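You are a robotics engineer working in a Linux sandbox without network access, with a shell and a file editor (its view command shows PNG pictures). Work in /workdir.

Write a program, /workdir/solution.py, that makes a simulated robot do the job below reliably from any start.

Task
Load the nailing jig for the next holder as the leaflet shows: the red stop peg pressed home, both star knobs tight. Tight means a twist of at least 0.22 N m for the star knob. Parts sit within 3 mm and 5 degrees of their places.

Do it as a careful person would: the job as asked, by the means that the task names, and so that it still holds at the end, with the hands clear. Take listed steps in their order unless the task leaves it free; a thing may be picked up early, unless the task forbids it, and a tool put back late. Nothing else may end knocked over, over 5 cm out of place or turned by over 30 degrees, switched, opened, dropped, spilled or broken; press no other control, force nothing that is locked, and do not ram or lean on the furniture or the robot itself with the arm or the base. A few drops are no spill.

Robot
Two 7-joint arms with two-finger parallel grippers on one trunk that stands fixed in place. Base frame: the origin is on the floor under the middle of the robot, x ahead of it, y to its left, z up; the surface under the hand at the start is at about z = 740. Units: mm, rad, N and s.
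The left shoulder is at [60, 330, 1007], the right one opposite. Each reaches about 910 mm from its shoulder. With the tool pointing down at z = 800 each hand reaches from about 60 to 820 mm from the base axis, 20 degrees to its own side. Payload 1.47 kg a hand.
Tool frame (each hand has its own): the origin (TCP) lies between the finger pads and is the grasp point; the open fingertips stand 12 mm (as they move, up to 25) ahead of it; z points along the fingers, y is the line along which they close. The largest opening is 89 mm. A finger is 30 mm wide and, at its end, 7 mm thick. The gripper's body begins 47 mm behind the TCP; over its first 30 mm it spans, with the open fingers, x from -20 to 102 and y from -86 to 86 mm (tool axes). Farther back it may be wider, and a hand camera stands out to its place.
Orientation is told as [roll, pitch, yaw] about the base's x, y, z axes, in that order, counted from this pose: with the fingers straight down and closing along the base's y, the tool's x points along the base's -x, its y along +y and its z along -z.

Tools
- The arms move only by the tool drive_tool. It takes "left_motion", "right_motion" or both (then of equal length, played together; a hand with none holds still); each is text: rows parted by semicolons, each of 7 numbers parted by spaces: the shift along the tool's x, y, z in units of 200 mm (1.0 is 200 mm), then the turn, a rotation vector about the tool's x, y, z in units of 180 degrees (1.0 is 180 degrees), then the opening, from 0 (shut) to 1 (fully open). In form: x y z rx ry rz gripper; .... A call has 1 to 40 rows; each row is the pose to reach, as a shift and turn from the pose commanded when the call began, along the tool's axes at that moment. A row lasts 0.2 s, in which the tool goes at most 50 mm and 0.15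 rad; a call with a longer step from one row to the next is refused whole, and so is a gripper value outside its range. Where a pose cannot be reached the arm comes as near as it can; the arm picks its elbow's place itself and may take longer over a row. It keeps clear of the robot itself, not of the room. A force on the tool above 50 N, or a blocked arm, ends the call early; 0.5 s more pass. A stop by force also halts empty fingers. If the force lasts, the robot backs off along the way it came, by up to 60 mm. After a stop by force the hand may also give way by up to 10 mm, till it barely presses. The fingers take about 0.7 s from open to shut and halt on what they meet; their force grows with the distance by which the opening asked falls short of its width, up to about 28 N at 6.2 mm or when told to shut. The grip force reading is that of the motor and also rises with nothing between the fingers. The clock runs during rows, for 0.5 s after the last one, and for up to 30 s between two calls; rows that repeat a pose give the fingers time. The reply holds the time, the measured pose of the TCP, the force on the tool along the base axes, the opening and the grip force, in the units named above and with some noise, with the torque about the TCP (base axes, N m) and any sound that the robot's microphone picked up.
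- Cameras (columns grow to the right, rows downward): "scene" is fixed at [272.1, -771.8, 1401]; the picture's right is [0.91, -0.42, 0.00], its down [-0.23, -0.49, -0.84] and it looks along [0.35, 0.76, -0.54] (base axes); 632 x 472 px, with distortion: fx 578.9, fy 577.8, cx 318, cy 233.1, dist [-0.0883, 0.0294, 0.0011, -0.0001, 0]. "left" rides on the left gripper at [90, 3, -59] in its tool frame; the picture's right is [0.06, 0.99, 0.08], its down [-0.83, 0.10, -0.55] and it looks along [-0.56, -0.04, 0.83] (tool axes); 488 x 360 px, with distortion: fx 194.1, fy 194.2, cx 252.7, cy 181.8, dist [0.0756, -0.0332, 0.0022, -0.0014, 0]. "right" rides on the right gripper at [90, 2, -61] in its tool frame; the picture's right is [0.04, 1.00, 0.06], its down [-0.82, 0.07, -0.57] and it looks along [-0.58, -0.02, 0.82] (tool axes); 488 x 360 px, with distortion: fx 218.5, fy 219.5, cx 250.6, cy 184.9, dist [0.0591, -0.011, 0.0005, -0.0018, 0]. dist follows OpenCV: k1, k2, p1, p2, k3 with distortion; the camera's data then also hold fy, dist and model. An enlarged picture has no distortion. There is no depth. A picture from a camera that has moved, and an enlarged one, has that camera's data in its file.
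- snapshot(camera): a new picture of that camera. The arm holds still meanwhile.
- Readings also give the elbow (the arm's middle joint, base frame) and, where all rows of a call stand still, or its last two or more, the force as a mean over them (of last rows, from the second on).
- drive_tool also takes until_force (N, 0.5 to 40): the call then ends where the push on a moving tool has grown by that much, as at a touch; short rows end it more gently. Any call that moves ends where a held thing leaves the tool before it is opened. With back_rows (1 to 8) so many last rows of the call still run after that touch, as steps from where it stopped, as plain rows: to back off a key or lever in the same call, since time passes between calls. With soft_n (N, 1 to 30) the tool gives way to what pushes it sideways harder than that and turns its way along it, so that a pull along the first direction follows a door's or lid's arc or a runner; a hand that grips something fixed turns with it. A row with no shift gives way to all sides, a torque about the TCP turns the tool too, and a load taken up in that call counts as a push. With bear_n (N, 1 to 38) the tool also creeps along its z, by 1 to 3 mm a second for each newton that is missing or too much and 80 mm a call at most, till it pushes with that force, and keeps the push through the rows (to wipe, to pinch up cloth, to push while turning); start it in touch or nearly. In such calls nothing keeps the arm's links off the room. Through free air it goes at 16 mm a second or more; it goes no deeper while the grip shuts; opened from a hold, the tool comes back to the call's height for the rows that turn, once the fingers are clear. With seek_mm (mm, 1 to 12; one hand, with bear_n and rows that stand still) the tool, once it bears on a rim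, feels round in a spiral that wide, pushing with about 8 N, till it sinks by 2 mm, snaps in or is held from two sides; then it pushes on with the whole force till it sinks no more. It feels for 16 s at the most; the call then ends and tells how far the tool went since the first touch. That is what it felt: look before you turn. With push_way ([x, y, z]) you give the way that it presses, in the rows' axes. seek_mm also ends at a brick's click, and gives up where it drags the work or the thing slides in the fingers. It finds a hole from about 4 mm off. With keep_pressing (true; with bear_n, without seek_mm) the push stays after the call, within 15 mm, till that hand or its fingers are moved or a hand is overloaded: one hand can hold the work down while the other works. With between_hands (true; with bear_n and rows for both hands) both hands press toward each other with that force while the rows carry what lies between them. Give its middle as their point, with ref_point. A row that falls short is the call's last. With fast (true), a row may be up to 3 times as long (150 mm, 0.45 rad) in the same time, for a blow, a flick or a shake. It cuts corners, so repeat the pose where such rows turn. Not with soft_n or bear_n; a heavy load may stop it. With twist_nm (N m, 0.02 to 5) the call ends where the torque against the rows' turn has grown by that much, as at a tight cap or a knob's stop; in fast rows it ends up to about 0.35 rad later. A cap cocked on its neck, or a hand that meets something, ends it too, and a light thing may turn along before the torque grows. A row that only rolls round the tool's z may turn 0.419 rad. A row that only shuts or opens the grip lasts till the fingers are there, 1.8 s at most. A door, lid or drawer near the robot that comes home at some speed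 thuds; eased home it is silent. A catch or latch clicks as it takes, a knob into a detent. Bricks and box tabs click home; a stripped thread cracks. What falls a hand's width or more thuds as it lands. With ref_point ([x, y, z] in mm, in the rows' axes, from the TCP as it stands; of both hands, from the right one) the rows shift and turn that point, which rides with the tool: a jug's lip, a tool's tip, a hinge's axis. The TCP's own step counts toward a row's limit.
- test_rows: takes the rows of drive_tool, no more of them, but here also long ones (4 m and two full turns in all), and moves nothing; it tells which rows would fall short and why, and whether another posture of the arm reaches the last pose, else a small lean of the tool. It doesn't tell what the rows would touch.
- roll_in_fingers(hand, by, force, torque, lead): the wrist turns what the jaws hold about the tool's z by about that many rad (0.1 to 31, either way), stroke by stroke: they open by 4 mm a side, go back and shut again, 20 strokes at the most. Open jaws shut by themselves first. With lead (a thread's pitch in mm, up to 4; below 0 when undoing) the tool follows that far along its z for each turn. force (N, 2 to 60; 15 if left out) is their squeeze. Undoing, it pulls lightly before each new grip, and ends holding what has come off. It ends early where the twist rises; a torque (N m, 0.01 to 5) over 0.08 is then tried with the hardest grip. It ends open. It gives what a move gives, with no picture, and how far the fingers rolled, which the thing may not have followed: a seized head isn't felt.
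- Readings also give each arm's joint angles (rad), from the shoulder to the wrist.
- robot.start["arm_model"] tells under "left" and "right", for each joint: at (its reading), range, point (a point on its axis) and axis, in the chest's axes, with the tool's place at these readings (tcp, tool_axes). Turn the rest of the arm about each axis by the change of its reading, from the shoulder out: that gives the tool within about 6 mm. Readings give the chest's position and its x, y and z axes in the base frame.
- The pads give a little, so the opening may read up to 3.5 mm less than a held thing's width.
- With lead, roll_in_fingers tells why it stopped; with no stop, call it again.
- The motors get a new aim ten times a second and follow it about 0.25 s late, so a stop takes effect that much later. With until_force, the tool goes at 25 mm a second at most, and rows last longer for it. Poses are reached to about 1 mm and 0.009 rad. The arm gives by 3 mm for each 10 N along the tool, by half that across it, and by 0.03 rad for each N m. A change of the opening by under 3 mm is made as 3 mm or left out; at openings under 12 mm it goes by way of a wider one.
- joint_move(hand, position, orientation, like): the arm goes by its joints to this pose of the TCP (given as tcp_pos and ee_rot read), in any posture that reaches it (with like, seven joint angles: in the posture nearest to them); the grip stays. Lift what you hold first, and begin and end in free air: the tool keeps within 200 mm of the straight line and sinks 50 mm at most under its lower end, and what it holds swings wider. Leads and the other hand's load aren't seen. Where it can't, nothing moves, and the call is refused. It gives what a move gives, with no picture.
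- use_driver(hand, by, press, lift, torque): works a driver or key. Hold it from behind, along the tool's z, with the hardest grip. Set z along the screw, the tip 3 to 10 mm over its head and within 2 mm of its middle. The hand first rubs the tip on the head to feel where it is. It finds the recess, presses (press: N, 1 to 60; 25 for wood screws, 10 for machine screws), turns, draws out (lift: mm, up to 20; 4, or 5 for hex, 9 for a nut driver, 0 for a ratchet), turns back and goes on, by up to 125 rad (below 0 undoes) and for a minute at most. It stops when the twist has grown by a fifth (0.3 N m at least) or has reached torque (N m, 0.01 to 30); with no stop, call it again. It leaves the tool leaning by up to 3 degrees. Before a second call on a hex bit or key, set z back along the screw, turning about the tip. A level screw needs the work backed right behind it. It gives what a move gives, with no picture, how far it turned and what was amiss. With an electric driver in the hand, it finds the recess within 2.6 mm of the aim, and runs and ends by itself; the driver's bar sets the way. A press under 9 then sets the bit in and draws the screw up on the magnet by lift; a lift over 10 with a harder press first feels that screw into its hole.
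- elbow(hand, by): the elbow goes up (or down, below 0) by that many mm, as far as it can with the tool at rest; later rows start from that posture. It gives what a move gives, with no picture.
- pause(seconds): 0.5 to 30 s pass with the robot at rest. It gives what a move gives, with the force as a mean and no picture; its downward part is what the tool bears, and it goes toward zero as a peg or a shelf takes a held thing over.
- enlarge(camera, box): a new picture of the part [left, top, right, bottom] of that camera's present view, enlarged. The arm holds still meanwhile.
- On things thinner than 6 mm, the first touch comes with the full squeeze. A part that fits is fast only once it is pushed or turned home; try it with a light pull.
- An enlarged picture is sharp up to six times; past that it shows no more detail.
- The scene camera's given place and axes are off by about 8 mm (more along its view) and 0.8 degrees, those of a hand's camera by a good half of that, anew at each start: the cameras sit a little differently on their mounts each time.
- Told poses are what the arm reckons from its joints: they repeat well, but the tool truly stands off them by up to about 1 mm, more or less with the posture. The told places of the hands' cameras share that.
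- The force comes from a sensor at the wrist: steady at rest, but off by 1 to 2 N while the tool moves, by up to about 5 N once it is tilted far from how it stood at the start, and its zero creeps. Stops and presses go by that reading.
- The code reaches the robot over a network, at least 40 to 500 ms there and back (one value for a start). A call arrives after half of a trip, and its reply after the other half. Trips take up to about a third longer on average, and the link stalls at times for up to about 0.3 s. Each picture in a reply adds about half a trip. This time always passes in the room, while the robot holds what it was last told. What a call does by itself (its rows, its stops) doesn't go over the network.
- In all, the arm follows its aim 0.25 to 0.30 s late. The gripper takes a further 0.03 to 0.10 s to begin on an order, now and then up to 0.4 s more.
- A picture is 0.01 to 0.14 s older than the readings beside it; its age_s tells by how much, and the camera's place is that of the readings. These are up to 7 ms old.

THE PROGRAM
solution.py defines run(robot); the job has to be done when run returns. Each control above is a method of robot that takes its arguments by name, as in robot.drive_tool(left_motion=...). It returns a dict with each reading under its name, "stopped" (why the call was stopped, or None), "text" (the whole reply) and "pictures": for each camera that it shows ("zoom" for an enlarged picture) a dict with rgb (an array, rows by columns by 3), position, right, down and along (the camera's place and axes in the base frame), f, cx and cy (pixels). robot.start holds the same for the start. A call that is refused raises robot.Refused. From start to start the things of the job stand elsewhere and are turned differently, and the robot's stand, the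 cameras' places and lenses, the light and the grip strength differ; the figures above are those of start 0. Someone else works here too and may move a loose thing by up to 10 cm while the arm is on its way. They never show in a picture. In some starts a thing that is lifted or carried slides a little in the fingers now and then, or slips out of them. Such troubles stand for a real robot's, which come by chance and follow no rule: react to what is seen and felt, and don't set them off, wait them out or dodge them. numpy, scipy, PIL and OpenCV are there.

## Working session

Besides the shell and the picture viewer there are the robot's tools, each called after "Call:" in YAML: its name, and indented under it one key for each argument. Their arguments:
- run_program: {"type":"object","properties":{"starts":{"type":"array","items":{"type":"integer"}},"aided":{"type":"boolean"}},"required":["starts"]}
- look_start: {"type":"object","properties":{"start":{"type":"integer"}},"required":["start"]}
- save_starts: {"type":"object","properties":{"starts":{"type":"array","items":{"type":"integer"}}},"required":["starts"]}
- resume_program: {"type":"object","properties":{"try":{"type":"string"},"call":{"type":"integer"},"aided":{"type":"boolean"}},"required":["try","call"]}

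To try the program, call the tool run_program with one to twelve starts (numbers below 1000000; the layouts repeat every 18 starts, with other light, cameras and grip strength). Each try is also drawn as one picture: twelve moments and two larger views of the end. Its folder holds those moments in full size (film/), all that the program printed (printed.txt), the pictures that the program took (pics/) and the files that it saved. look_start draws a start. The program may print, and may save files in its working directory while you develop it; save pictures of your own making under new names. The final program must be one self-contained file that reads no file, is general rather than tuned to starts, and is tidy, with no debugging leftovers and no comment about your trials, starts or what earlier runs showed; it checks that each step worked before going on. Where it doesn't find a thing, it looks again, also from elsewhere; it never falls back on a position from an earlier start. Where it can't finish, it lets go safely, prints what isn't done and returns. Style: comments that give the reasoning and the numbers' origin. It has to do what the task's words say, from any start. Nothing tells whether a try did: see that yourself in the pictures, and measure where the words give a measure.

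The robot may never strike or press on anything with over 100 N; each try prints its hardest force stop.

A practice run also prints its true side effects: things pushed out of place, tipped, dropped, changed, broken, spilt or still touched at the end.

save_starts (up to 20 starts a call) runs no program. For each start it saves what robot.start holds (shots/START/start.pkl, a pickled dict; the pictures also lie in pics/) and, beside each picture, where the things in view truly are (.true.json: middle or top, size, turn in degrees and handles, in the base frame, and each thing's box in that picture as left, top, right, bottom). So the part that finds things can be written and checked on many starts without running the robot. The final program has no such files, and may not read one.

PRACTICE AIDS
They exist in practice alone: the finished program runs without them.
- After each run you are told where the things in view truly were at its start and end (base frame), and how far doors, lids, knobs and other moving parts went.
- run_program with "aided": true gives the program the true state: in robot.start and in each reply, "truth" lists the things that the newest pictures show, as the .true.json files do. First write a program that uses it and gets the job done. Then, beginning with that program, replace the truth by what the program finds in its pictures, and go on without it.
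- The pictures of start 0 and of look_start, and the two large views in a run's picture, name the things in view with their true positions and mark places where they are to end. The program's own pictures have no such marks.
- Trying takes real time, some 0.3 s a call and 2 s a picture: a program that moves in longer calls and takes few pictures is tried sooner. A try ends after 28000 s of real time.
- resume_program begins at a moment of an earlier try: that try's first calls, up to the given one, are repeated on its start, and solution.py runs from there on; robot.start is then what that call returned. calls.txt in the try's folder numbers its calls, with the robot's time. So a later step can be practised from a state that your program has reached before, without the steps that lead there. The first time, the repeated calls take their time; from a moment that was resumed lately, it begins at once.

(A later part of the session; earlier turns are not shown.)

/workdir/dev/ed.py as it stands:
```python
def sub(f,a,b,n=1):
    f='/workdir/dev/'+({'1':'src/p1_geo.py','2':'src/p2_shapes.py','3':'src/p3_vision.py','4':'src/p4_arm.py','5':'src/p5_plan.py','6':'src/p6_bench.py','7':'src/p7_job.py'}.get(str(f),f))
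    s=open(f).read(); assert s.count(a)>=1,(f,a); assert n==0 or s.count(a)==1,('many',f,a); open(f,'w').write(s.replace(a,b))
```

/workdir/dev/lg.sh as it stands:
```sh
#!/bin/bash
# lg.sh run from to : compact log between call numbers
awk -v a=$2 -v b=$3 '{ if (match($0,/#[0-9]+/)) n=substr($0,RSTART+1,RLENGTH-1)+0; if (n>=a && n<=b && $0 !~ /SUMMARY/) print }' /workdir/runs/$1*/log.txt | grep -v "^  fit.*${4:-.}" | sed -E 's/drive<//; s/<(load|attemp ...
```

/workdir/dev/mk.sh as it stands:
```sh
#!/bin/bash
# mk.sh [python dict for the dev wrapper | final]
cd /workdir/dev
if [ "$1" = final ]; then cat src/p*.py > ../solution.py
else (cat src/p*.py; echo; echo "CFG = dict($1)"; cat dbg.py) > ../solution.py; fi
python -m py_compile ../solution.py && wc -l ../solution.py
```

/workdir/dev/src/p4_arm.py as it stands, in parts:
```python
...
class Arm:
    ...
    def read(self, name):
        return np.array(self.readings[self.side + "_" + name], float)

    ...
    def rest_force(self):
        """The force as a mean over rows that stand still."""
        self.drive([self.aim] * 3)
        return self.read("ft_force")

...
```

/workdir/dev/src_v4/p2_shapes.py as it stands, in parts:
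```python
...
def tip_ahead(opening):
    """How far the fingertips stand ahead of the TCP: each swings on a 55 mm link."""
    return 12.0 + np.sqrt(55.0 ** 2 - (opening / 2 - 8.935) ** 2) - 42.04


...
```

```bash
cd /workdir/dev; for s in 027_start27 027_start23 026_start25; do echo == $s; grep -E "<press|EXAMINE.*peg|measure peg|feel<lower" ../runs/$s/log.txt | tail -n 34 | sed -E 's/drive<//; s/<attempt<_dattempt//; s/ M \[[^]]*\]//; s/op 0.0 gf [0-9.]+//' | cut -c1-130; done
```

```text
== 027_start27
   #191 t303 r feel<lower<load [645.7 -84.3 853.2] yaw -96.4 tilt 0.7 F [ 0.1 -0.1  0.6] op 83.5 gf 28.0 {'until_force': 5} stoppe
  see #271 measure peg 0.78 at [584.6 -53.8 922.7] yaw -65.9 moved [0.17 0.14 0.58] [-0.11  0.16  0.04] ov/271_measure_peg_50.jpg
  see #276 measure peg 0.74 at [584.7 -52.6 779.1] yaw -66.3 moved [-0.11  0.47 -0.3 ] [0.29 0.06 0.06] ov/276_measure_peg_51.jpg
   #278 t425 l feel<lower<load [567.6 -51.8 847.7] yaw 174.0 tilt 45.1 F [ 1.2 -0.3  1.5] op 39.9 gf 28.0 {'until_force': 8} stopp
  EXAMINE #284 stop peg (array([-0.05,  0.55,  8.27]), '0.4')
   #287 t439 r swing<travel<visit<press [583.8 -54.1 906.6] yaw -21.1 tilt 0.2 F [-0.1 -0.1  0.1]   
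   #288 t440 r open_to<press<attempt [583.7 -54.1 906.8] yaw -21.2 tilt 0.2 F [-0.5  0.1 -0.1]   
   #289 t442 r go<press<attempt [584.2 -53.6 885.9] yaw -21.2 tilt 0.2 F [0.5 0.  0.1]  {'until_force': 3} 
   #290 t444 r feel<press<attempt [584.5 -53.3 880.8] yaw -21.2 tilt 0.2 F [ 0.  -0.2  0.9]  {'until_force': 3} stopped in row 7 (
   #291 t445 r rest_force<press<attempt [584.6 -53.3 880.8] yaw -21.2 tilt 0.2 F [ 0.3 -0.2  0.1]   
   #292 t446 r press [584.5 -52.5 880.9] yaw -21.2 tilt 0.5 F [-0.7  0.3  4.8]   
   #293 t448 r press [584.9 -51.9 877.7] yaw -21.1 tilt 0.5 F [-1.1  0.7  5.4]   
   #294 t449 r press [584.6 -51.3 877.5] yaw -21.1 tilt 0.7 F [-1.5  0.6  8.9]   
   #295 t450 r press [585.2 -49.9 877. ] yaw -21.1 tilt 0.8 F [-1.5  0.7 12.5]   
   #296 t451 r press [585.1 -49.3 876.3] yaw -21.1 tilt 1.0 F [-1.5  0.9 16.4]   
   #297 t452 r press [585.2 -49.  876. ] yaw -21.1 tilt 1.0 F [-2.6  0.2 20.1]   
   #298 t454 r press [585.2 -49.  875.9] yaw -21.1 tilt 1.1 F [-5.1 -0.8 26.4]   
   #299 t455 r press [585.2 -49.  875.9] yaw -21.1 tilt 1.3 F [-5.6 -1.5 30.2]   
   #300 t456 r press [585.1 -49.  875.8] yaw -21.1 tilt 1.4 F [-5.7 -2.6 34.2]   
   #301 t457 r press [584.9 -48.9 875.6] yaw -21.1 tilt 1.7 F [-4.6 -2.9 38.1]   
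   #302 t458 r press [584.9 -49.  875.6] yaw -21.1 tilt 1.8 F [-4.8 -2.  40.7]   
   #303 t460 r press [584.5 -49.  875.5] yaw -21.2 tilt 2.0 F [-4.8 -2.6 42.8]   
   #304 t461 r press [583.8 -49.3 875.4] yaw -21.3 tilt 2.1 F [-3.4 -1.1 42.4]   
   #305 t462 r press [583.4 -49.3 875.3] yaw -21.3 tilt 2.4 F [-3.  -1.2 42.6]   
   #306 t463 r press [583.1 -49.3 875.3] yaw -21.2 tilt 2.4 F [-3.1 -1.1 42.6]   
   #307 t464 r press [582.  -51.6 871.8] yaw -21.2 tilt 2.2 F [-2.5 -1.7 38.1]   heard: snap
   #308 t466 r press [581.8 -51.4 871.8] yaw -21.3 tilt 2.3 F [-2.  -1.7 41. ]   
   #309 t468 r go<press<attempt [584.6 -53.  880.5] yaw -21.2 tilt 0.2 F [0.2 0.2 0.2]   
   #310 t469 r go<press<attempt [584.8 -53.9 911.9] yaw -21.2 tilt 0.2 F [0.  0.3 0. ]   
   #311 t470 r open_to<press<attempt [584.7 -53.9 911.9] yaw -21.2 tilt 0.2 F [0.1 0.3 0. ] op 60.1 gf 0.0  
  EXAMINE #315 stop peg (array([-0.13, -0.02, -0.14]), '0.4')
   #339 t499 r feel<lower<load [646.2 -62.4 890.4] yaw -96.0 tilt 1.8 F [ 2.6 -0.1  2.8] op 18.5 gf 28.4 {'until_force': 6} 
   #368 t543 l feel<lower<load [655.1  12.2 885.6] yaw -96.2 tilt 0.0 F [ 0.  -0.5  0.7] op 36.3 gf 28.0 {'until_force': 4} stoppe
   #408 t712 r feel<lower<load [ 640.7 -135.2  885.3] yaw -36.8 tilt 1.0 F [0.1 0.1 0.7] op 36.0 gf 27.6 {'until_force': 4} stoppe
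== 027_start23
   #70 t118 r feel<lower<load [664.5 -23.1 824.9] yaw -93.0 tilt 0.5 F [-4.6 -2.2  3.5] op 21.1 gf 28.3 {'until_force': 10} 
   #106 t183 l feel<lower<load [698.2 -37.9 839.2] yaw -97.8 tilt 20.3 F [-0.7  1.   3.4] op 7.0 gf 27.8 {'until_force': 5} 
   #140 t231 l feel<lower<load [628.4 -20.6 835.9] yaw -88.0 tilt 1.0 F [0.6 0.5 0.2] op 7.0 gf 27.9 {'until_force': 5} stopped in
   #194 t320 r feel<lower<load [663.8 -33.  845.3] yaw -93.3 tilt 0.2 F [-0.2 -0.1  1. ] op 80.7 gf 27.7 {'until_force': 5} stoppe
  see #217 measure peg 0.58 at [604.2 -18.1 888.4] yaw -2.8 moved [0.02 0.38 1.16] [ 0.28 -0.4  -0.01] ov/217_measure_peg_48.jpg
  see #222 measure peg 0.54 at [604.2 -18.7 774.1] yaw -2.9 moved [ 0.04  0.05 -0.5 ] [ 0.01  0.27 -0.03] ov/222_measure_peg_49.jp
   #224 t357 r feel<lower<load [605.6 -18.1 846.1] yaw -3.6 tilt 0.4 F [ 1.   0.5 -2.6] op 37.4 gf 27.8 {'until_force': 8} stopped
  EXAMINE #230 stop peg (array([-0.04,  0.3 ,  6.51]), '1.0')
   #232 t364 r swing<travel<visit<press [604.9 -17.8 897.5] yaw -18.1 tilt 0.3 F [ 0.  -0.2  0.1] op 48.1 gf 0.1  
   #233 t366 r open_to<press<attempt [605.  -18.  897.2] yaw -18.2 tilt 0.3 F [ 0.   0.  -0.1]   
   #234 t367 r go<press<attempt [604.  -18.8 875.9] yaw -18.1 tilt 0.1 F [ 0.2 -0.3  0. ]  {'until_force': 3} 
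   #235 t370 r feel<press<attempt [604.7 -17.8 869.9] yaw -18.2 tilt 0.2 F [-0.1  0.   0. ]  {'until_force': 3} stopped in row 8 (
   #236 t371 r rest_force<press<attempt [604.7 -17.7 870.3] yaw -18.2 tilt 0.1 F [-0.2 -0.1 -0.1]   
   #237 t372 r press [605.  -17.5 869.6] yaw -18.2 tilt 0.2 F [-0.8  0.2  3.4]   
   #238 t373 r press [605.3 -17.  869.2] yaw -18.1 tilt 0.4 F [-1.8  0.   7.1]   
   #239 t375 r press [605.1 -16.5 868.3] yaw -18.1 tilt 0.5 F [-1.7  0.3 10.4]   
   #240 t376 r press [605.  -15.2 867.7] yaw -18.1 tilt 0.7 F [-2.3  0.2 13.9]   
   #241 t377 r press [605.2 -14.5 867.3] yaw -18.1 tilt 0.8 F [-3.3  0.2 17.9]   
   #242 t379 r press [605.2 -14.  866.8] yaw -18.0 tilt 0.6 F [-3.6 -0.3 21.5]   
   #243 t380 r press [604.9 -14.  866.6] yaw -18.0 tilt 0.7 F [-4.6 -1.  25.8]   
   #244 t381 r press [604.9 -13.8 866.5] yaw -18.0 tilt 0.9 F [-4.8 -1.6 29.6]   
   #245 t382 r press [604.8 -13.7 866.5] yaw -18.0 tilt 1.1 F [-5.1 -1.8 34.4]   
   #246 t384 r press [604.3 -15.6 863.4] yaw -18.0 tilt 1.1 F [-4.6 -3.2 34.3]   heard: snap
   #247 t385 r press [604.2 -15.7 863.4] yaw -18.1 tilt 1.3 F [-4.8 -3.7 39.1]   
   #248 t386 r press [604.2 -15.7 863.4] yaw -18.1 tilt 1.3 F [-5.3 -3.9 40.4]   
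   #249 t389 r go<press<attempt [604.9 -17.4 870.3] yaw -18.1 tilt 0.3 F [ 0.1 -0.1 -0.3]   
   #250 t390 r go<press<attempt [605.  -19.2 902. ] yaw -18.1 tilt 0.3 F [-0.1 -0.1 -0.6]   
   #251 t392 r open_to<press<attempt [605.  -18.6 901.6] yaw -18.1 tilt 0.4 F [ 0.  -0.2 -0.2] op 59.9 gf 0.0  
  EXAMINE #255 stop peg (array([-0.09,  0.19, -0.61]), '0.0')
   #279 t427 r feel<lower<load [663.6 -22.2 870.7] yaw -92.9 tilt 0.2 F [ 0.4 -0.1 -1.6] op 17.0 gf 27.3 {'until_force': 6} stoppe
   #308 t474 l feel<lower<load [667.5  47.3 875.8] yaw -93.2 tilt 0.1 F [ 0.7 -0.2  0. ] op 34.0 gf 27.6 {'until_force': 4} stoppe
   #349 t660 r feel<lower<load [660.7 -91.  876.8] yaw -33.2 tilt 0.3 F [ 0.1 -0.1  0.3] op 34.0 gf 27.8 {'until_force': 4} stoppe
== 026_start25
  see #217 measure peg 0.68 at [619.6 -14.3 892. ] yaw -2.1 moved [-0.05 -0.46  0.19] [-0.68 -0.17 -0.08] ov/217_measure_peg_45.jp
  see #222 measure peg 0.61 at [619.2 -13.  779.4] yaw -2.0 moved [-0.25  0.    0.09] [ 0.01  0.17 -0.04] ov/222_measure_peg_46.jp
   #224 t408 r feel<lower<load [616.4 -14.1 847.6] yaw -2.3 tilt 9.9 F [ 2.4 -0.3 -3.7] op 36.0 gf 27.8 {'until_force': 8} stopped
  EXAMINE #230 stop peg (array([-0.  ,  0.19,  5.86]), '0.4')
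   #232 t417 r swing<travel<visit<press [619.5 -13.2 900.9] yaw -17.0 tilt 0.2 F [ 0.3 -0.5 -0.4] op 60.9 gf 0.0  
   #233 t419 r open_to<press<attempt [619.3 -13.4 900.9] yaw -17.1 tilt 0.2 F [ 0.  -0.3 -0.3]   
   #234 t421 r go<press<attempt [619.6 -13.1 878.2] yaw -17.1 tilt 0.2 F [ 0.  -0.3 -0.3]  {'until_force': 3} 
   #235 t424 r feel<press<attempt [620.  -13.  870.5] yaw -17.1 tilt 0.2 F [ 0.3 -0.2  0.3]  {'until_force': 3} stopped in row 9 (
   #236 t425 r rest_force<press<attempt [619.9 -13.1 870.5] yaw -17.1 tilt 0.2 F [ 0.  -0.4  0. ]   
   #237 t427 r press [620.3 -12.5 870.5] yaw -17.0 tilt 0.3 F [-0.6 -0.3  3.7]   
   #238 t428 r press [620.4 -11.3 870.2] yaw -17.0 tilt 0.5 F [-1.   0.1  7.8]   
   #239 t430 r press [620.7 -10.9 869.7] yaw -17.0 tilt 0.6 F [-1.8  0.1 11.2]   
   #240 t431 r press [620.9 -10.  869. ] yaw -17.0 tilt 0.8 F [-1.9  0.2 14.6]   
   #241 t433 r press [621.1  -8.9 868.4] yaw -17.0 tilt 0.9 F [-2.1  0.5 18.1]   
   #242 t434 r press [620.9  -8.6 868. ] yaw -17.0 tilt 1.2 F [-2.3 -0.1 21.7]   
   #243 t436 r press [621.   -8.3 868.1] yaw -17.0 tilt 1.2 F [-4.  -1.2 25.8]   
   #244 t437 r press [621.   -8.2 868. ] yaw -17.1 tilt 1.4 F [-3.5 -1.1 29. ]   
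   #245 t439 r press [620.4  -8.4 864.7] yaw -17.1 tilt 1.2 F [-0.4 -1.3  5.1]   heard: snap
   #246 t441 r press [620.8  -8.1 864.7] yaw -17.1 tilt 1.3 F [-1.9 -1.3  8.9]   
   #247 t442 r press [621.1  -7.7 864.6] yaw -17.1 tilt 1.5 F [-2.1 -1.3 13.5]   
   #248 t444 r press [621.3  -7.4 864.6] yaw -17.1 tilt 1.7 F [-3.1 -1.4 17.1]   
   #249 t445 r press [621.   -7.  864.5] yaw -17.1 tilt 1.9 F [-2.9 -1.4 21.3]   
   #250 t447 r press [621.1  -6.6 864.5] yaw -17.1 tilt 2.1 F [-3.9 -1.9 25. ]   
   #251 t448 r press [621.3  -6.  864.5] yaw -17.1 tilt 2.3 F [-4.3 -2.1 29.4]   
   #252 t450 r press [621.2  -6.  864.5] yaw -17.1 tilt 2.5 F [-4.6 -1.3 32.3]   
   #253 t451 r press [621.1  -5.6 864.5] yaw -17.1 tilt 2.7 F [-4.8 -1.7 35.9]   
   #254 t453 r press [621.   -4.9 864.4] yaw -17.1 tilt 2.9 F [-5.5 -1.7 40.5]   
   #255 t456 r go<press<attempt [625.1  -8.  891.9] yaw -17.1 tilt 1.1 F [-0.1 -0.3 -0.2]   
   #256 t457 r go<press<attempt [619.  -13.7 904.8] yaw -17.1 tilt 0.1 F [ 0.1 -0.3  0. ]   
   #257 t459 r open_to<press<attempt [619.5 -13.6 904.5] yaw -17.1 tilt 0.1 F [ 0.  -0.3 -0.3] op 59.8 gf 0.0  
  EXAMINE #261 stop peg (array([-0.26,  0.14, -0.12]), '1.5')
   #285 t500 r feel<lower<load [676.5 -15.1 872.7] yaw -91.4 tilt 0.4 F [ 0.2 -1.6  2.6] op 16.7 gf 28.3 {'until_force': 6} 
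   #315 t551 l feel<lower<load [679.4  52.  877.9] yaw -92.8 tilt 0.2 F [-0.7 -0.3  0.4] op 32.6 gf 27.8 {'until_force': 4} stoppe
   #385 t789 r feel<lower<load [675.7 -82.7 878.5] yaw -32.0 tilt 0.8 F [ 0.2 -0.2 -0.1] op 32.6 gf 28.2 {'until_force': 4} stoppe
```

```bash
cd /workdir/dev; cp -r src src_v5; cat > e.py <<'E'
from ed import sub
sub(7,'''        # So the push grows in steps, and each one yields to the side force of the last. Push fits
        # take up to 35 N; the robot stops at 50 N.
        rest, moved, snapped = arm.rest_force(), np.zeros(3), False
        for _ in range(25 if touched else 0):
            push = arm.read("ft_force") - rest
''','''        # So the push grows in steps, and each one takes back the drift and yields to the side force
        # of the last. Push fits take up to 35 N; the robot stops at 50 N.
        rest, start, moved, snapped = arm.rest_force(), arm.tool, np.zeros(3), False
        for _ in range(25 if touched else 0):
            push, drift = arm.read("ft_force") - rest, (arm.tool - start) @ (0, 0, tip_ahead(0), 1)
''')
sub(7,'''step = np.r_[0.2 * push[:2], -np''','''step = np.r_[0.1 * push[:2] - 0.8 * drift[:2], -np''')
E
python e.py; ls ../runs/027_start27/ck6* ../runs/027_start23/ck6*; sed -n 278,286p ../runs/027_start27/calls.txt; ./mk.sh "resume='/workdir/runs/027_start27/ck6_284.pkl', until=7"; grep -n "#28[0-6] t" ../runs/027_start27/log.txt | cut -c1-60
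```

```text
../runs/027_start23/ck6_230.pkl
../runs/027_start27/ck6_284.pkl
278 426.5 s drive_tool
279 428.5 s drive_tool
280 428.6 s enlarge
281 428.7 s enlarge
282 428.9 s enlarge
283 429.0 s enlarge
284 430.9 s drive_tool
285 433.6 s joint_move
286 439.4 s joint_move
2089 ../solution.py
255:   #280 t428 l drive<go<release<load [538.3 -48.2 875.8]
261:   #285 t431 l drive<go<travel<park [538.4 -48.1 902.1] 
262:   #286 t434 l swing<travel<park<visit [ 449.2  250.1 10
```

Call:
resume_program:
  try: "027_start27"
  call: 283

```text
start 27: the program ran to its end; ended at 594 s after 136 calls; force stops 0; side effects: none; picture: runs/029_start27/film.png
truly, at the start (base frame, mm): side slat middle [653.0, 180.0, 776.0], turned -112.0 degrees; side slat middle [696.0, 161.0, 776.0], turned 68.0 degrees; tapered core middle [508.0, -288.0, 774.0], turned -95.0 degrees; face slat middle [611.0, 198.0, 795.0], turned 68.0 degrees; nail guide middle [657.0, -292.0, 758.0], turned -90.0 degrees; stop peg middle [511.0, 14.0, 803.0], turned 178.0 degrees; star knob middle [453.0, -52.0, 753.0], turned -105.0 degrees; star knob middle [422.0, -152.0, 753.0], turned -77.0 degrees; peg block middle [511.0, 14.0, 755.0], turned -107.0 degrees; slat stand middle [653.0, 179.0, 756.0], turned -112.0 degrees
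truly, at the end (base frame, mm): side slat middle [686.0, -65.0, 804.0], turned -101.0 degrees; side slat middle [610.0, -56.0, 804.0], turned -91.0 degrees; tapered core middle [648.0, -60.0, 792.0], turned -96.0 degrees; face slat middle [648.0, -61.0, 842.0], turned -96.0 degrees; nail guide middle [657.0, -292.0, 758.0], turned -90.0 degrees; stop peg middle [584.0, -54.0, 798.0], turned 117.0 degrees; star knob middle [453.0, -52.0, 753.0], turned -105.0 degrees; star knob middle [422.0, -152.0, 753.0], turned -77.0 degrees; peg block middle [513.0, 19.0, 755.0], turned -101.0 degrees; slat stand middle [653.0, 179.0, 756.0], turned -112.0 degrees; leaflet middle [918.0, -34.0, 886.0], turned -91.0 degrees
steps 7 calls 420 cpu 19 | #307 Could not press the stop peg home: the stop peg is not in its seat. | #333 SLIP at [ 509. -101.  904.] | #333 Could not seat the stop peg: it has slipped out of the fingers.
```

```bash
cd /workdir/dev; W=130 ./lg.sh 029 0 999
```

```text
== step 6 press the stop peg home call #284 cpu 0
 #285 t429 l go<travel<park [538.4 -47.7 891.6] yaw 173.8 tilt 44.8 F [0.1 -0.1 0.6] op 64.0 
 #286 t430 l go<travel<park [538.6 -48.5 913.] yaw 173.8 tilt 44.8 F [0.3 -0.3 0.7] op 64.0 
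 #287 t433 l swing<travel<park<visit [449.9 249.9 1070.4] yaw -44.7 tilt 28.1 F [0.2 -0.3 0.5] op 64.0 
 #288 t439 r swing<travel<visit<press [584.1 -53.2 906.3] yaw -21.3 tilt 0.5 F [0.4 0.1 0.] op 0.0 
 #289 t440 r open_to<press [584.1 -53.3 906.6] yaw -21.4 tilt 0.5 F [0.5 -0.2 -0.2] op 0.0 
 #290 t441 r go<press [583.9 -53.6 886.1] yaw -21.4 tilt 0.5 F [0.8 0.2 0.1] op 0.0 uf3 
 #291 t444 r feel<press [583.9 -53.6 866.6] yaw -21.1 tilt 0.3 F [-0.1 0. -0.2] op 0.0 uf3 
 #292 t446 r rest_force<press [583.8 -53.5 866.8] yaw -21.1 tilt 0.3 F [-0.1 0. -0.3] op 0.0 
 #293 t446 r go<press [583.8 -53.5 866.8] yaw -21.1 tilt 0.3 F [-0.1 -0.1 -0.3] op 0.0 
 #294 t448 r go<press [584.4 -54.1 911.4] yaw -21.1 tilt 0.3 F [0.5 0.6 -0.5] op 0.0 
 #295 t449 r open_to<press [584.5 -53.6 911.5] yaw -21.0 tilt 0.3 F [0.1 0.4 0.] op 60.1 
 see #299 examine peg 0.04 at [584.6 -54.4 770.2] yaw -65.9 moved [-0.44 -0.2 -0.31] [-0.49 -0.1 0.01] 
 EXAMINE #299 stop peg None
 see #303 examine peg 0.07 at [582.2 -49.6 769.1] yaw -66.0 moved [-4.61 -0.72 -1.18] [0.35 1.03 -0.05] 
 EXAMINE #303 stop peg None
 #304 t453 r swing<travel<visit<confirm [628.3 -61.6 944.3] yaw -9.9 tilt 0.2 F [-0.5 0.1 -0.2] op 60.1 
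 see #307 examine peg 0.05 at [584.3 -53.8 770.3] yaw -66.0 moved [0.17 -0.38 -0.01] [0.54 0.21 -0.06] 
 EXAMINE #307 stop peg None
Could not press the stop peg home: the stop peg is not in its seat.
 #308 t456 l recover<run [449.7 250.2 1069.9] yaw -44.9 tilt 28.1 F [0. -0.1 0.6] op 64.0 {'seconds': 1.5} 
 #309 t458 r go<recover [628. -61.4 993.8] yaw -10.0 tilt 0.2 F [0.5 0. -0.2] op 60.1 uf10 
== step 5 seat the stop peg call #309 cpu 3
 #310 t460 r swing<travel<visit<scour [569.8 -52.8 953.9] yaw -2.5 tilt 0.3 F [-0.1 0.2 -0.1] op 60.1 
 #311 t460 r go<scour<stock [569.9 -53. 954.] yaw -2.5 tilt 0.2 F [0. 0.2 0.1] op 60.1 
 #313 t462 r go<scour<stock [599.6 -53.9 953.4] yaw -2.1 tilt 0.2 F [0. 0.4 -0.1] op 60.1 
 #315 t463 r go<scour<stock [570.3 -23.3 953.6] yaw -2.1 tilt 0.1 F [-0.1 0. 0.1] op 60.1 
 #317 t464 r go<scour<stock [539. -52.3 953.6] yaw -2.2 tilt 0.3 F [0.2 0.4 -0.3] op 60.1 
 #319 t466 r go<scour<stock [568.7 -82.8 953.2] yaw -2.1 tilt 0.2 F [0.2 0.2 0.1] op 60.1 
 see #320 scour peg 0.73 at [527.5 -25.3 752.6] yaw 173.0 moved [527.52 -25.28 752.59] [40.68 99.1 -126.89] 
 see #321 sight peg 0.71 at [527.6 -25.2 752.7] yaw 173.2 moved [-0.1 -0.07 -0.04] [-0.06 -0.17 -0.1] 
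 WAY straight ('right', 'cost 0.2', 'w 40.0 op 64.0', 'tips', array([0. , 0. , 61.1]), 'tilt 50 yaw -101') cpu 0.2
 #322 t471 r swing<travel<pick<fetch [503.3 -128.1 903.3] yaw -101.6 tilt 49.5 F [0.4 0.1 -0.4] op 60.1 
 #323 t472 r open_to<pick<fetch [503.4 -126.8 903.2] yaw -101.6 tilt 49.5 F [0.7 0.2 -0.4] op 64.0 
 see #325 sight peg 0.82 at [526.1 -24.8 752.2] yaw 167.3 moved [1.51 0.47 -0.18] [-0.2 -0.08 0.09] 
 #326 t477 r go<take<pick [501.5 -126.9 800.7] yaw -101.2 tilt 49.8 F [0.4 0.2 -0.4] op 64.0 uf5 
 see #328 sight peg 0.78 at [526.4 -24.8 752.5] yaw 167.4 moved [-0.24 -0.3 -0.04] [-0.07 -0.07 0.31] 
 #329 t479 r go<take<pick [502.9 -123.7 797.7] yaw -100.8 tilt 49.8 F [0.5 -0.2 -0.8] op 64.0 uf5 
 #330 t482 r feel<take<pick [508.4 -100.9 779.2] yaw -100.6 tilt 49.8 F [0.8 0.2 -0.6] op 64.0 uf5 
 #331 t483 r open_to<take<pick [508.3 -100.8 779.3] yaw -100.6 tilt 49.8 F [0.6 0.5 -0.6] op 39.6 
 #332 t486 r go<pick<fetch [508.7 -101.2 819.] yaw -100.6 tilt 49.8 F [0.6 0.3 -0.6] op 39.6 uf35 
 WAY placing ('right', 'cost 0.2', 'w 40.0 op 64.0', 'tips', array([0. , 0. , 61.1]), 'tilt 30 yaw -6') cpu 0.0
 #333 RAISED drive_tool None [508.7 -100.8 903.8] it has slipped out of the fingers
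Could not seat the stop peg: it has slipped out of the fingers.
 #334 t489 l recover<run [449.7 250.2 1069.9] yaw -44.9 tilt 28.1 F [0.1 0. 0.4] op 64.0 {'seconds': 1.5} 
 #335 t492 r go<recover [500.1 -138.2 935.8] yaw -100.2 tilt 49.9 F [0.4 0. -0.2] op 0.0 uf10 
== step 5 seat the stop peg call #335 cpu 7
 #336 t494 r swing<travel<visit<scour [510.7 -25.7 953.4] yaw 3.4 tilt 0.3 F [-0.1 0.2 -0.1] op 0.0 
 #337 t495 r go<scour<stock [510.9 -25.7 953.5] yaw 3.2 tilt 0.3 F [0.1 0.2 0.1] op 0.0 
 #339 t496 r go<scour<stock [541.6 -23.9 953.4] yaw 3.2 tilt 0.2 F [0. 0.1 -0.1] op 0.0 
 #341 t498 r go<scour<stock [508.4 4.4 954.1] yaw 3.2 tilt 0.3 F [-0.1 -0.1 0.2] op 0.0 
 #343 t499 r go<scour<stock [481.4 -27.7 953.8] yaw 3.2 tilt 0.1 F [0.4 0.5 0.6] op 0.0 
 #345 t500 r go<scour<stock [512.9 -55.8 953.7] yaw 3.3 tilt 0.2 F [0.1 0.1 0.2] op 0.0 
 #347 t505 r swing<travel<visit<scour [454.4 -75.7 953.3] yaw 1.9 tilt 0.1 F [-0.3 0.2 0.1] op 0.0 
 #348 t506 r go<scour<stock [454.9 -75.3 953.7] yaw 1.9 tilt 0.0 F [0. 0.6 0.2] op 0.0 
 #350 t507 r go<scour<stock [485.8 -74.5 953.8] yaw 1.9 tilt 0.1 F [0.2 0.3 0.2] op 0.0 
 #352 t508 r go<scour<stock [453.4 -46. 953.9] yaw 2.0 tilt 0.0 F [0. 0.4 0.1] op 0.0 
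 #354 t510 r go<scour<stock [425. -77. 953.4] yaw 1.9 tilt 0.1 F [0.1 0. 0.8] op 0.0 
 #356 t511 r go<scour<stock [456.2 -105.4 953.8] yaw 1.9 tilt 0.1 F [0.2 0.2 0.3] op 0.0 
 see #357 scour peg 0.74 at [548.2 -262.4 751.9] yaw 44.2 moved [548.15 -262.39 751.87] [-77.75 40.02 72.58] 
 see #358 sight peg 0.75 at [548. -261.4 752.9] yaw 45.9 moved [-0.81 -0.38 1.13] [-0.12 -0.36 0.58] 
 #359 t516 r swing<travel<visit<review [628.2 -61.2 943.4] yaw -9.9 tilt 0.2 F [-0.2 0.2 -0.4] op 0.0 
 see #363 examine face 0.59 at [648.4 -61.9 840.6] yaw -96.2 moved [-0.64 -0.06 -0.25] [-0.01 0.04 -0.02] 
 EXAMINE #363 face slat (array([0.54, 0.34, -0.23]), '0.2')
 WAY straight ('right', 'cost 0.1', 'w 40.0 op 56.0', 'tips', array([0. , 0. , 61.1]), 'tilt 52 yaw 85') cpu 0.2
 #364 t524 r swing<travel<pick<fetch [507.5 -163.1 905.5] yaw 84.5 tilt 51.8 F [-0.3 0.2 0.5] op 0.0 
 #365 t525 r open_to<pick<fetch [507.6 -163. 905.5] yaw 84.5 tilt 51.8 F [0.1 0.1 0.5] op 55.4 
 see #367 sight peg 0.78 at [548.5 -260.2 752.4] yaw 19.6 moved [1. 0.52 0.96] [0.03 -0.16 -0.18] 
 #368 t531 r go<take<pick [508.5 -162.5 800.1] yaw 84.9 tilt 51.5 F [-0.1 0. 0.4] op 55.4 uf5 
 see #370 sight peg 0.76 at [548. -260.5 752.8] yaw 19.8 moved [-0.6 -0.31 -0.13] [-0.02 -0.08 0.37] 
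 #371 t532 r go<take<pick [509.6 -166.2 796.9] yaw 84.9 tilt 51.3 F [-0.4 0.2 0.] op 55.4 uf5 
 #372 t535 r feel<take<pick [520.8 -187.6 778.3] yaw 85.1 tilt 51.7 F [0. 0.4 0.1] op 55.4 uf5 
 #373 t537 r open_to<take<pick [521.2 -186.6 778.8] yaw 85.1 tilt 51.8 F [0.2 0.1 -0.3] op 39.6 
 #374 t539 r go<pick<fetch [521. -186.7 818.5] yaw 85.1 tilt 51.7 F [-0.1 -0.1 -0.4] op 39.6 uf35 
 WAY placing ('right', 'cost 0.1', 'w 40.0 op 64.0', 'tips', array([0. , 0. , 61.1]), 'tilt 30 yaw -6') cpu 0.1
 #375 t541 r go<travel<visit [520.4 -186.9 913.4] yaw 85.1 tilt 51.7 F [-0.2 0.3 -0.4] op 39.6 
 #376 t542 r go<travel<visit [521. -186.7 949.1] yaw 85.1 tilt 51.7 F [0. -0.1 -0.4] op 39.3 
 #377 RAISED joint_move [572.8362732620991, -53.17396594666044, 1009.5681342950226] [521. -186.7 949.1] it found no way there; not
 #378 t545 r swing<swing<travel<visit [541.2 -117.6 956.8] yaw -134.4 tilt 34.4 F [0.1 0.1 -0.5] op 39.3 
 #379 t549 r swing<swing<travel<visit [572.9 -52.7 1009.5] yaw -6.0 tilt 30.2 F [0.1 0. -0.6] op 39.3 
 see #383 measure peg 0.55 at [594.9 -55.1 925.8] yaw -66.3 moved [4.72 8.09 -1.91] [4.86 -2.85 0.02] 
 #384 t557 r go<lower [571.3 -52.6 864.9] yaw -6.2 tilt 24.1 F [0.2 0.3 -0.5] op 39.3 uf8 
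 see #388 measure peg 0.61 at [584.2 -54. 779.4] yaw -66.2 moved [-0.08 -0.21 0.06] [-0.01 -0.02 0.01] 
 #389 t559 r go<lower [571.5 -52.7 865.1] yaw -6.3 tilt 24.1 F [0.1 0.3 -0.4] op 39.3 uf8 
 #390 t562 r feel<lower [572.6 -53. 853.1] yaw -6.3 tilt 24.4 F [0.7 0. 0.3] op 39.3 uf8 r13 TOUCH
 #391 t564 r open_to<release [571.9 -53.3 853.3] yaw -6.3 tilt 24.4 F [0.6 0.1 0.1] op 64.0 
 #392 t566 r go<release [555.4 -51.7 889.8] yaw -6.3 tilt 24.4 F [0.7 -0.1 -0.1] op 64.0 
 see #396 examine peg 0.70 at [585. -54.4 767.9] yaw -65.7 moved [-0.34 -0.9 0.05] [-0.68 0.49 0.66] 
 EXAMINE #396 stop peg (array([-0.08, 0.23, 5.5]), '0.6')
== step 6 press the stop peg home call #396 cpu 18
 #397 t568 r go<travel<visit [555.4 -51.7 902.2] yaw -6.3 tilt 24.3 F [0.4 0. -0.1] op 64.0 
 #398 t569 r swing<travel<visit<press [585. -54.7 906.6] yaw -21.3 tilt 0.2 F [0.1 0.1 -0.3] op 64.0 
 #399 t571 r open_to<press [584.9 -54.4 907.] yaw -21.2 tilt 0.3 F [0. 0.3 0.1] op 0.0 
 #400 t573 r go<press [584.4 -54.1 886.] yaw -21.2 tilt 0.2 F [0.2 0.1 0.2] op 0.0 uf3 
 #401 t575 r feel<press [584.7 -54.1 877.8] yaw -21.2 tilt 0.1 F [0. 0.5 0.5] op 0.0 uf3 r8 TOUCH
 #402 t576 r rest_force<press [584.8 -54.1 877.8] yaw -21.2 tilt 0.3 F [0.1 0.3 0.] op 0.0 
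 #403 t577 r press [585.4 -53.3 877.8] yaw -21.2 tilt 0.3 F [-0.3 0. 4.1] op 0.0 
 #404 t578 r press [585.3 -53.1 877.7] yaw -21.2 tilt 0.6 F [-1.1 0.4 9.] op 0.0 
 #405 t580 r press [585.2 -53.4 877.] yaw -21.2 tilt 0.7 F [-1.7 0.3 12.7] op 0.0 
 #406 t581 r press [584.5 -53.5 876.1] yaw -21.2 tilt 0.8 F [-2.2 0.6 16.] op 0.0 
 #407 t582 r press [584.3 -54.1 871.9] yaw -21.2 tilt 0.7 F [-3.1 1.2 15.9] op 0.0 heard: snap
 #408 t583 r press [584.3 -54.1 871.9] yaw -21.1 tilt 0.8 F [-4.5 0.4 20.2] op 0.0 
 #409 t584 r press [584.7 -53.9 871.9] yaw -21.1 tilt 0.9 F [-6.6 -0.7 26.1] op 0.0 
 #410 t586 r press [584.7 -53.7 871.9] yaw -21.1 tilt 1.1 F [-6.8 -0.8 29.7] op 0.0 
 #411 t587 r press [584.7 -53.6 871.9] yaw -21.1 tilt 1.3 F [-7.6 -1.2 34.6] op 0.0 
 #412 t588 r press [584.8 -53.6 871.9] yaw -21.0 tilt 1.5 F [-8.6 -1.2 38.6] op 0.0 
 #413 t589 r press [584.6 -53.6 871.9] yaw -21.0 tilt 1.7 F [-7.7 -0.4 40.2] op 0.0 
 #414 t591 r go<press [584.7 -54.3 877.4] yaw -21.2 tilt 0.2 F [0.3 0. -0.1] op 0.0 
 #415 t592 r go<press [584.4 -54. 912.4] yaw -21.2 tilt 0.0 F [0.3 0.4 -0.4] op 0.0 
 #416 t594 r open_to<press [584.5 -54. 912.5] yaw -21.2 tilt 0.0 F [0. 0.5 0.] op 60.1 
 see #420 examine peg 0.66 at [584.8 -54.8 762.1] yaw -96.5 moved [-0.05 0.04 -5.64] [0.68 0.08 -30.76] 
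 EXAMINE #420 stop peg (array([-0.15, 0.18, -0.13]), '0.3')
== step 7 seat the nail guide call #420 cpu 19
```

View /workdir/runs/029_start27/film.png

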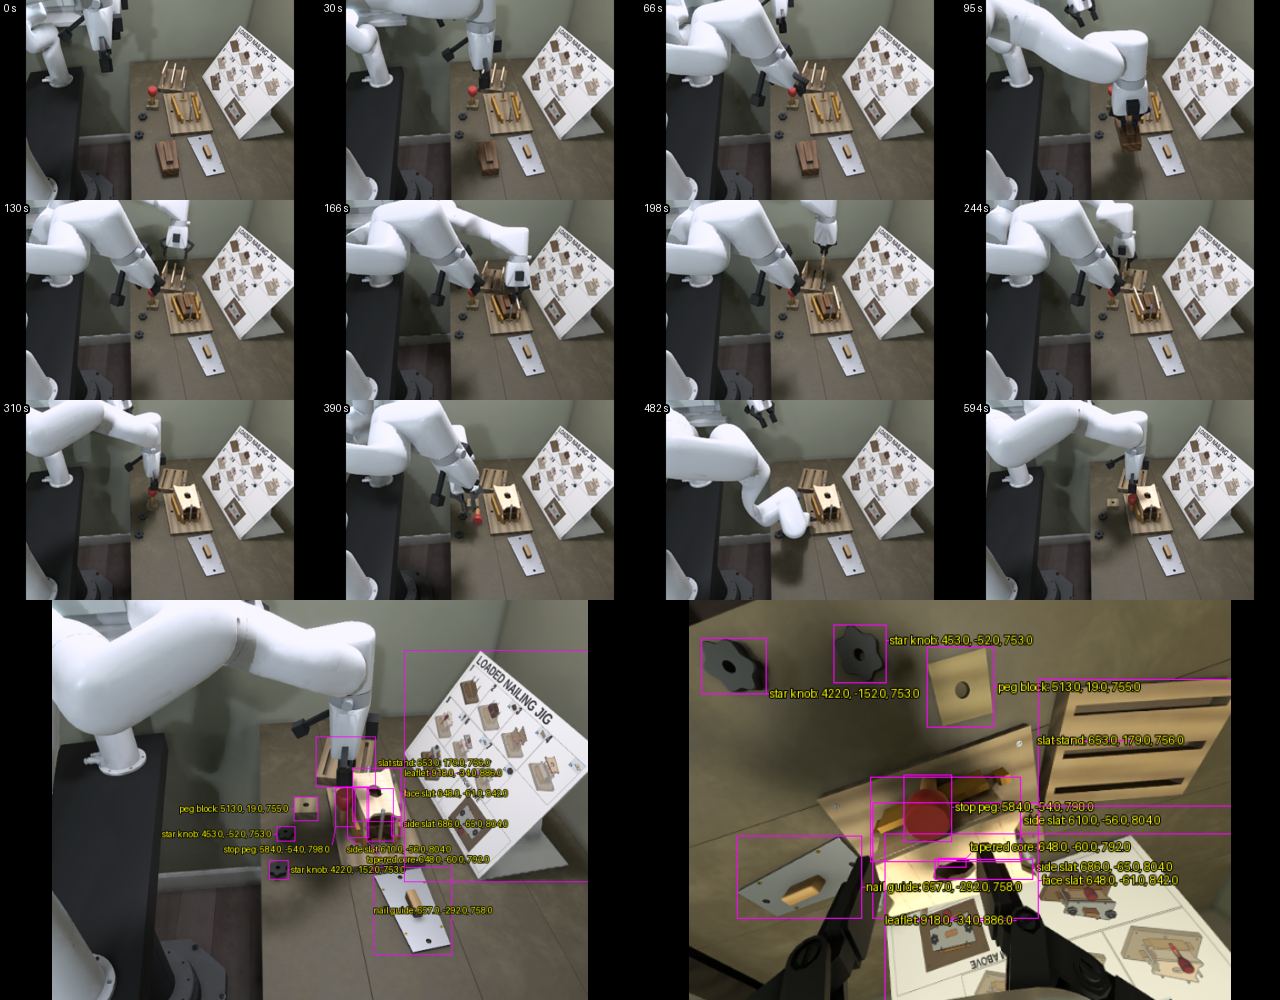

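```bash
cd /workdir/dev; cat > e.py <<'E'
from ed import sub
sub(7,'''step = np.r_[0.1 * push[:2] - 0.8''','''step = np.r_[0.2 * push[:2] - 0.8''')
sub(7,'''            if (push[2] > 40 and (snapped or np.linalg.norm(push[:2]) < 3)) or (arm.tool - tool)[2, 3] < -5:
                break
''','''            firm = push[2] > 25 if snapped else push[2] > 40 and np.linalg.norm(push[:2]) < 3
            if firm or (arm.tool - tool)[2, 3] < -5:
                break
''')
E
python e.py; ./mk.sh ""
```

```text
2090 ../solution.py
```

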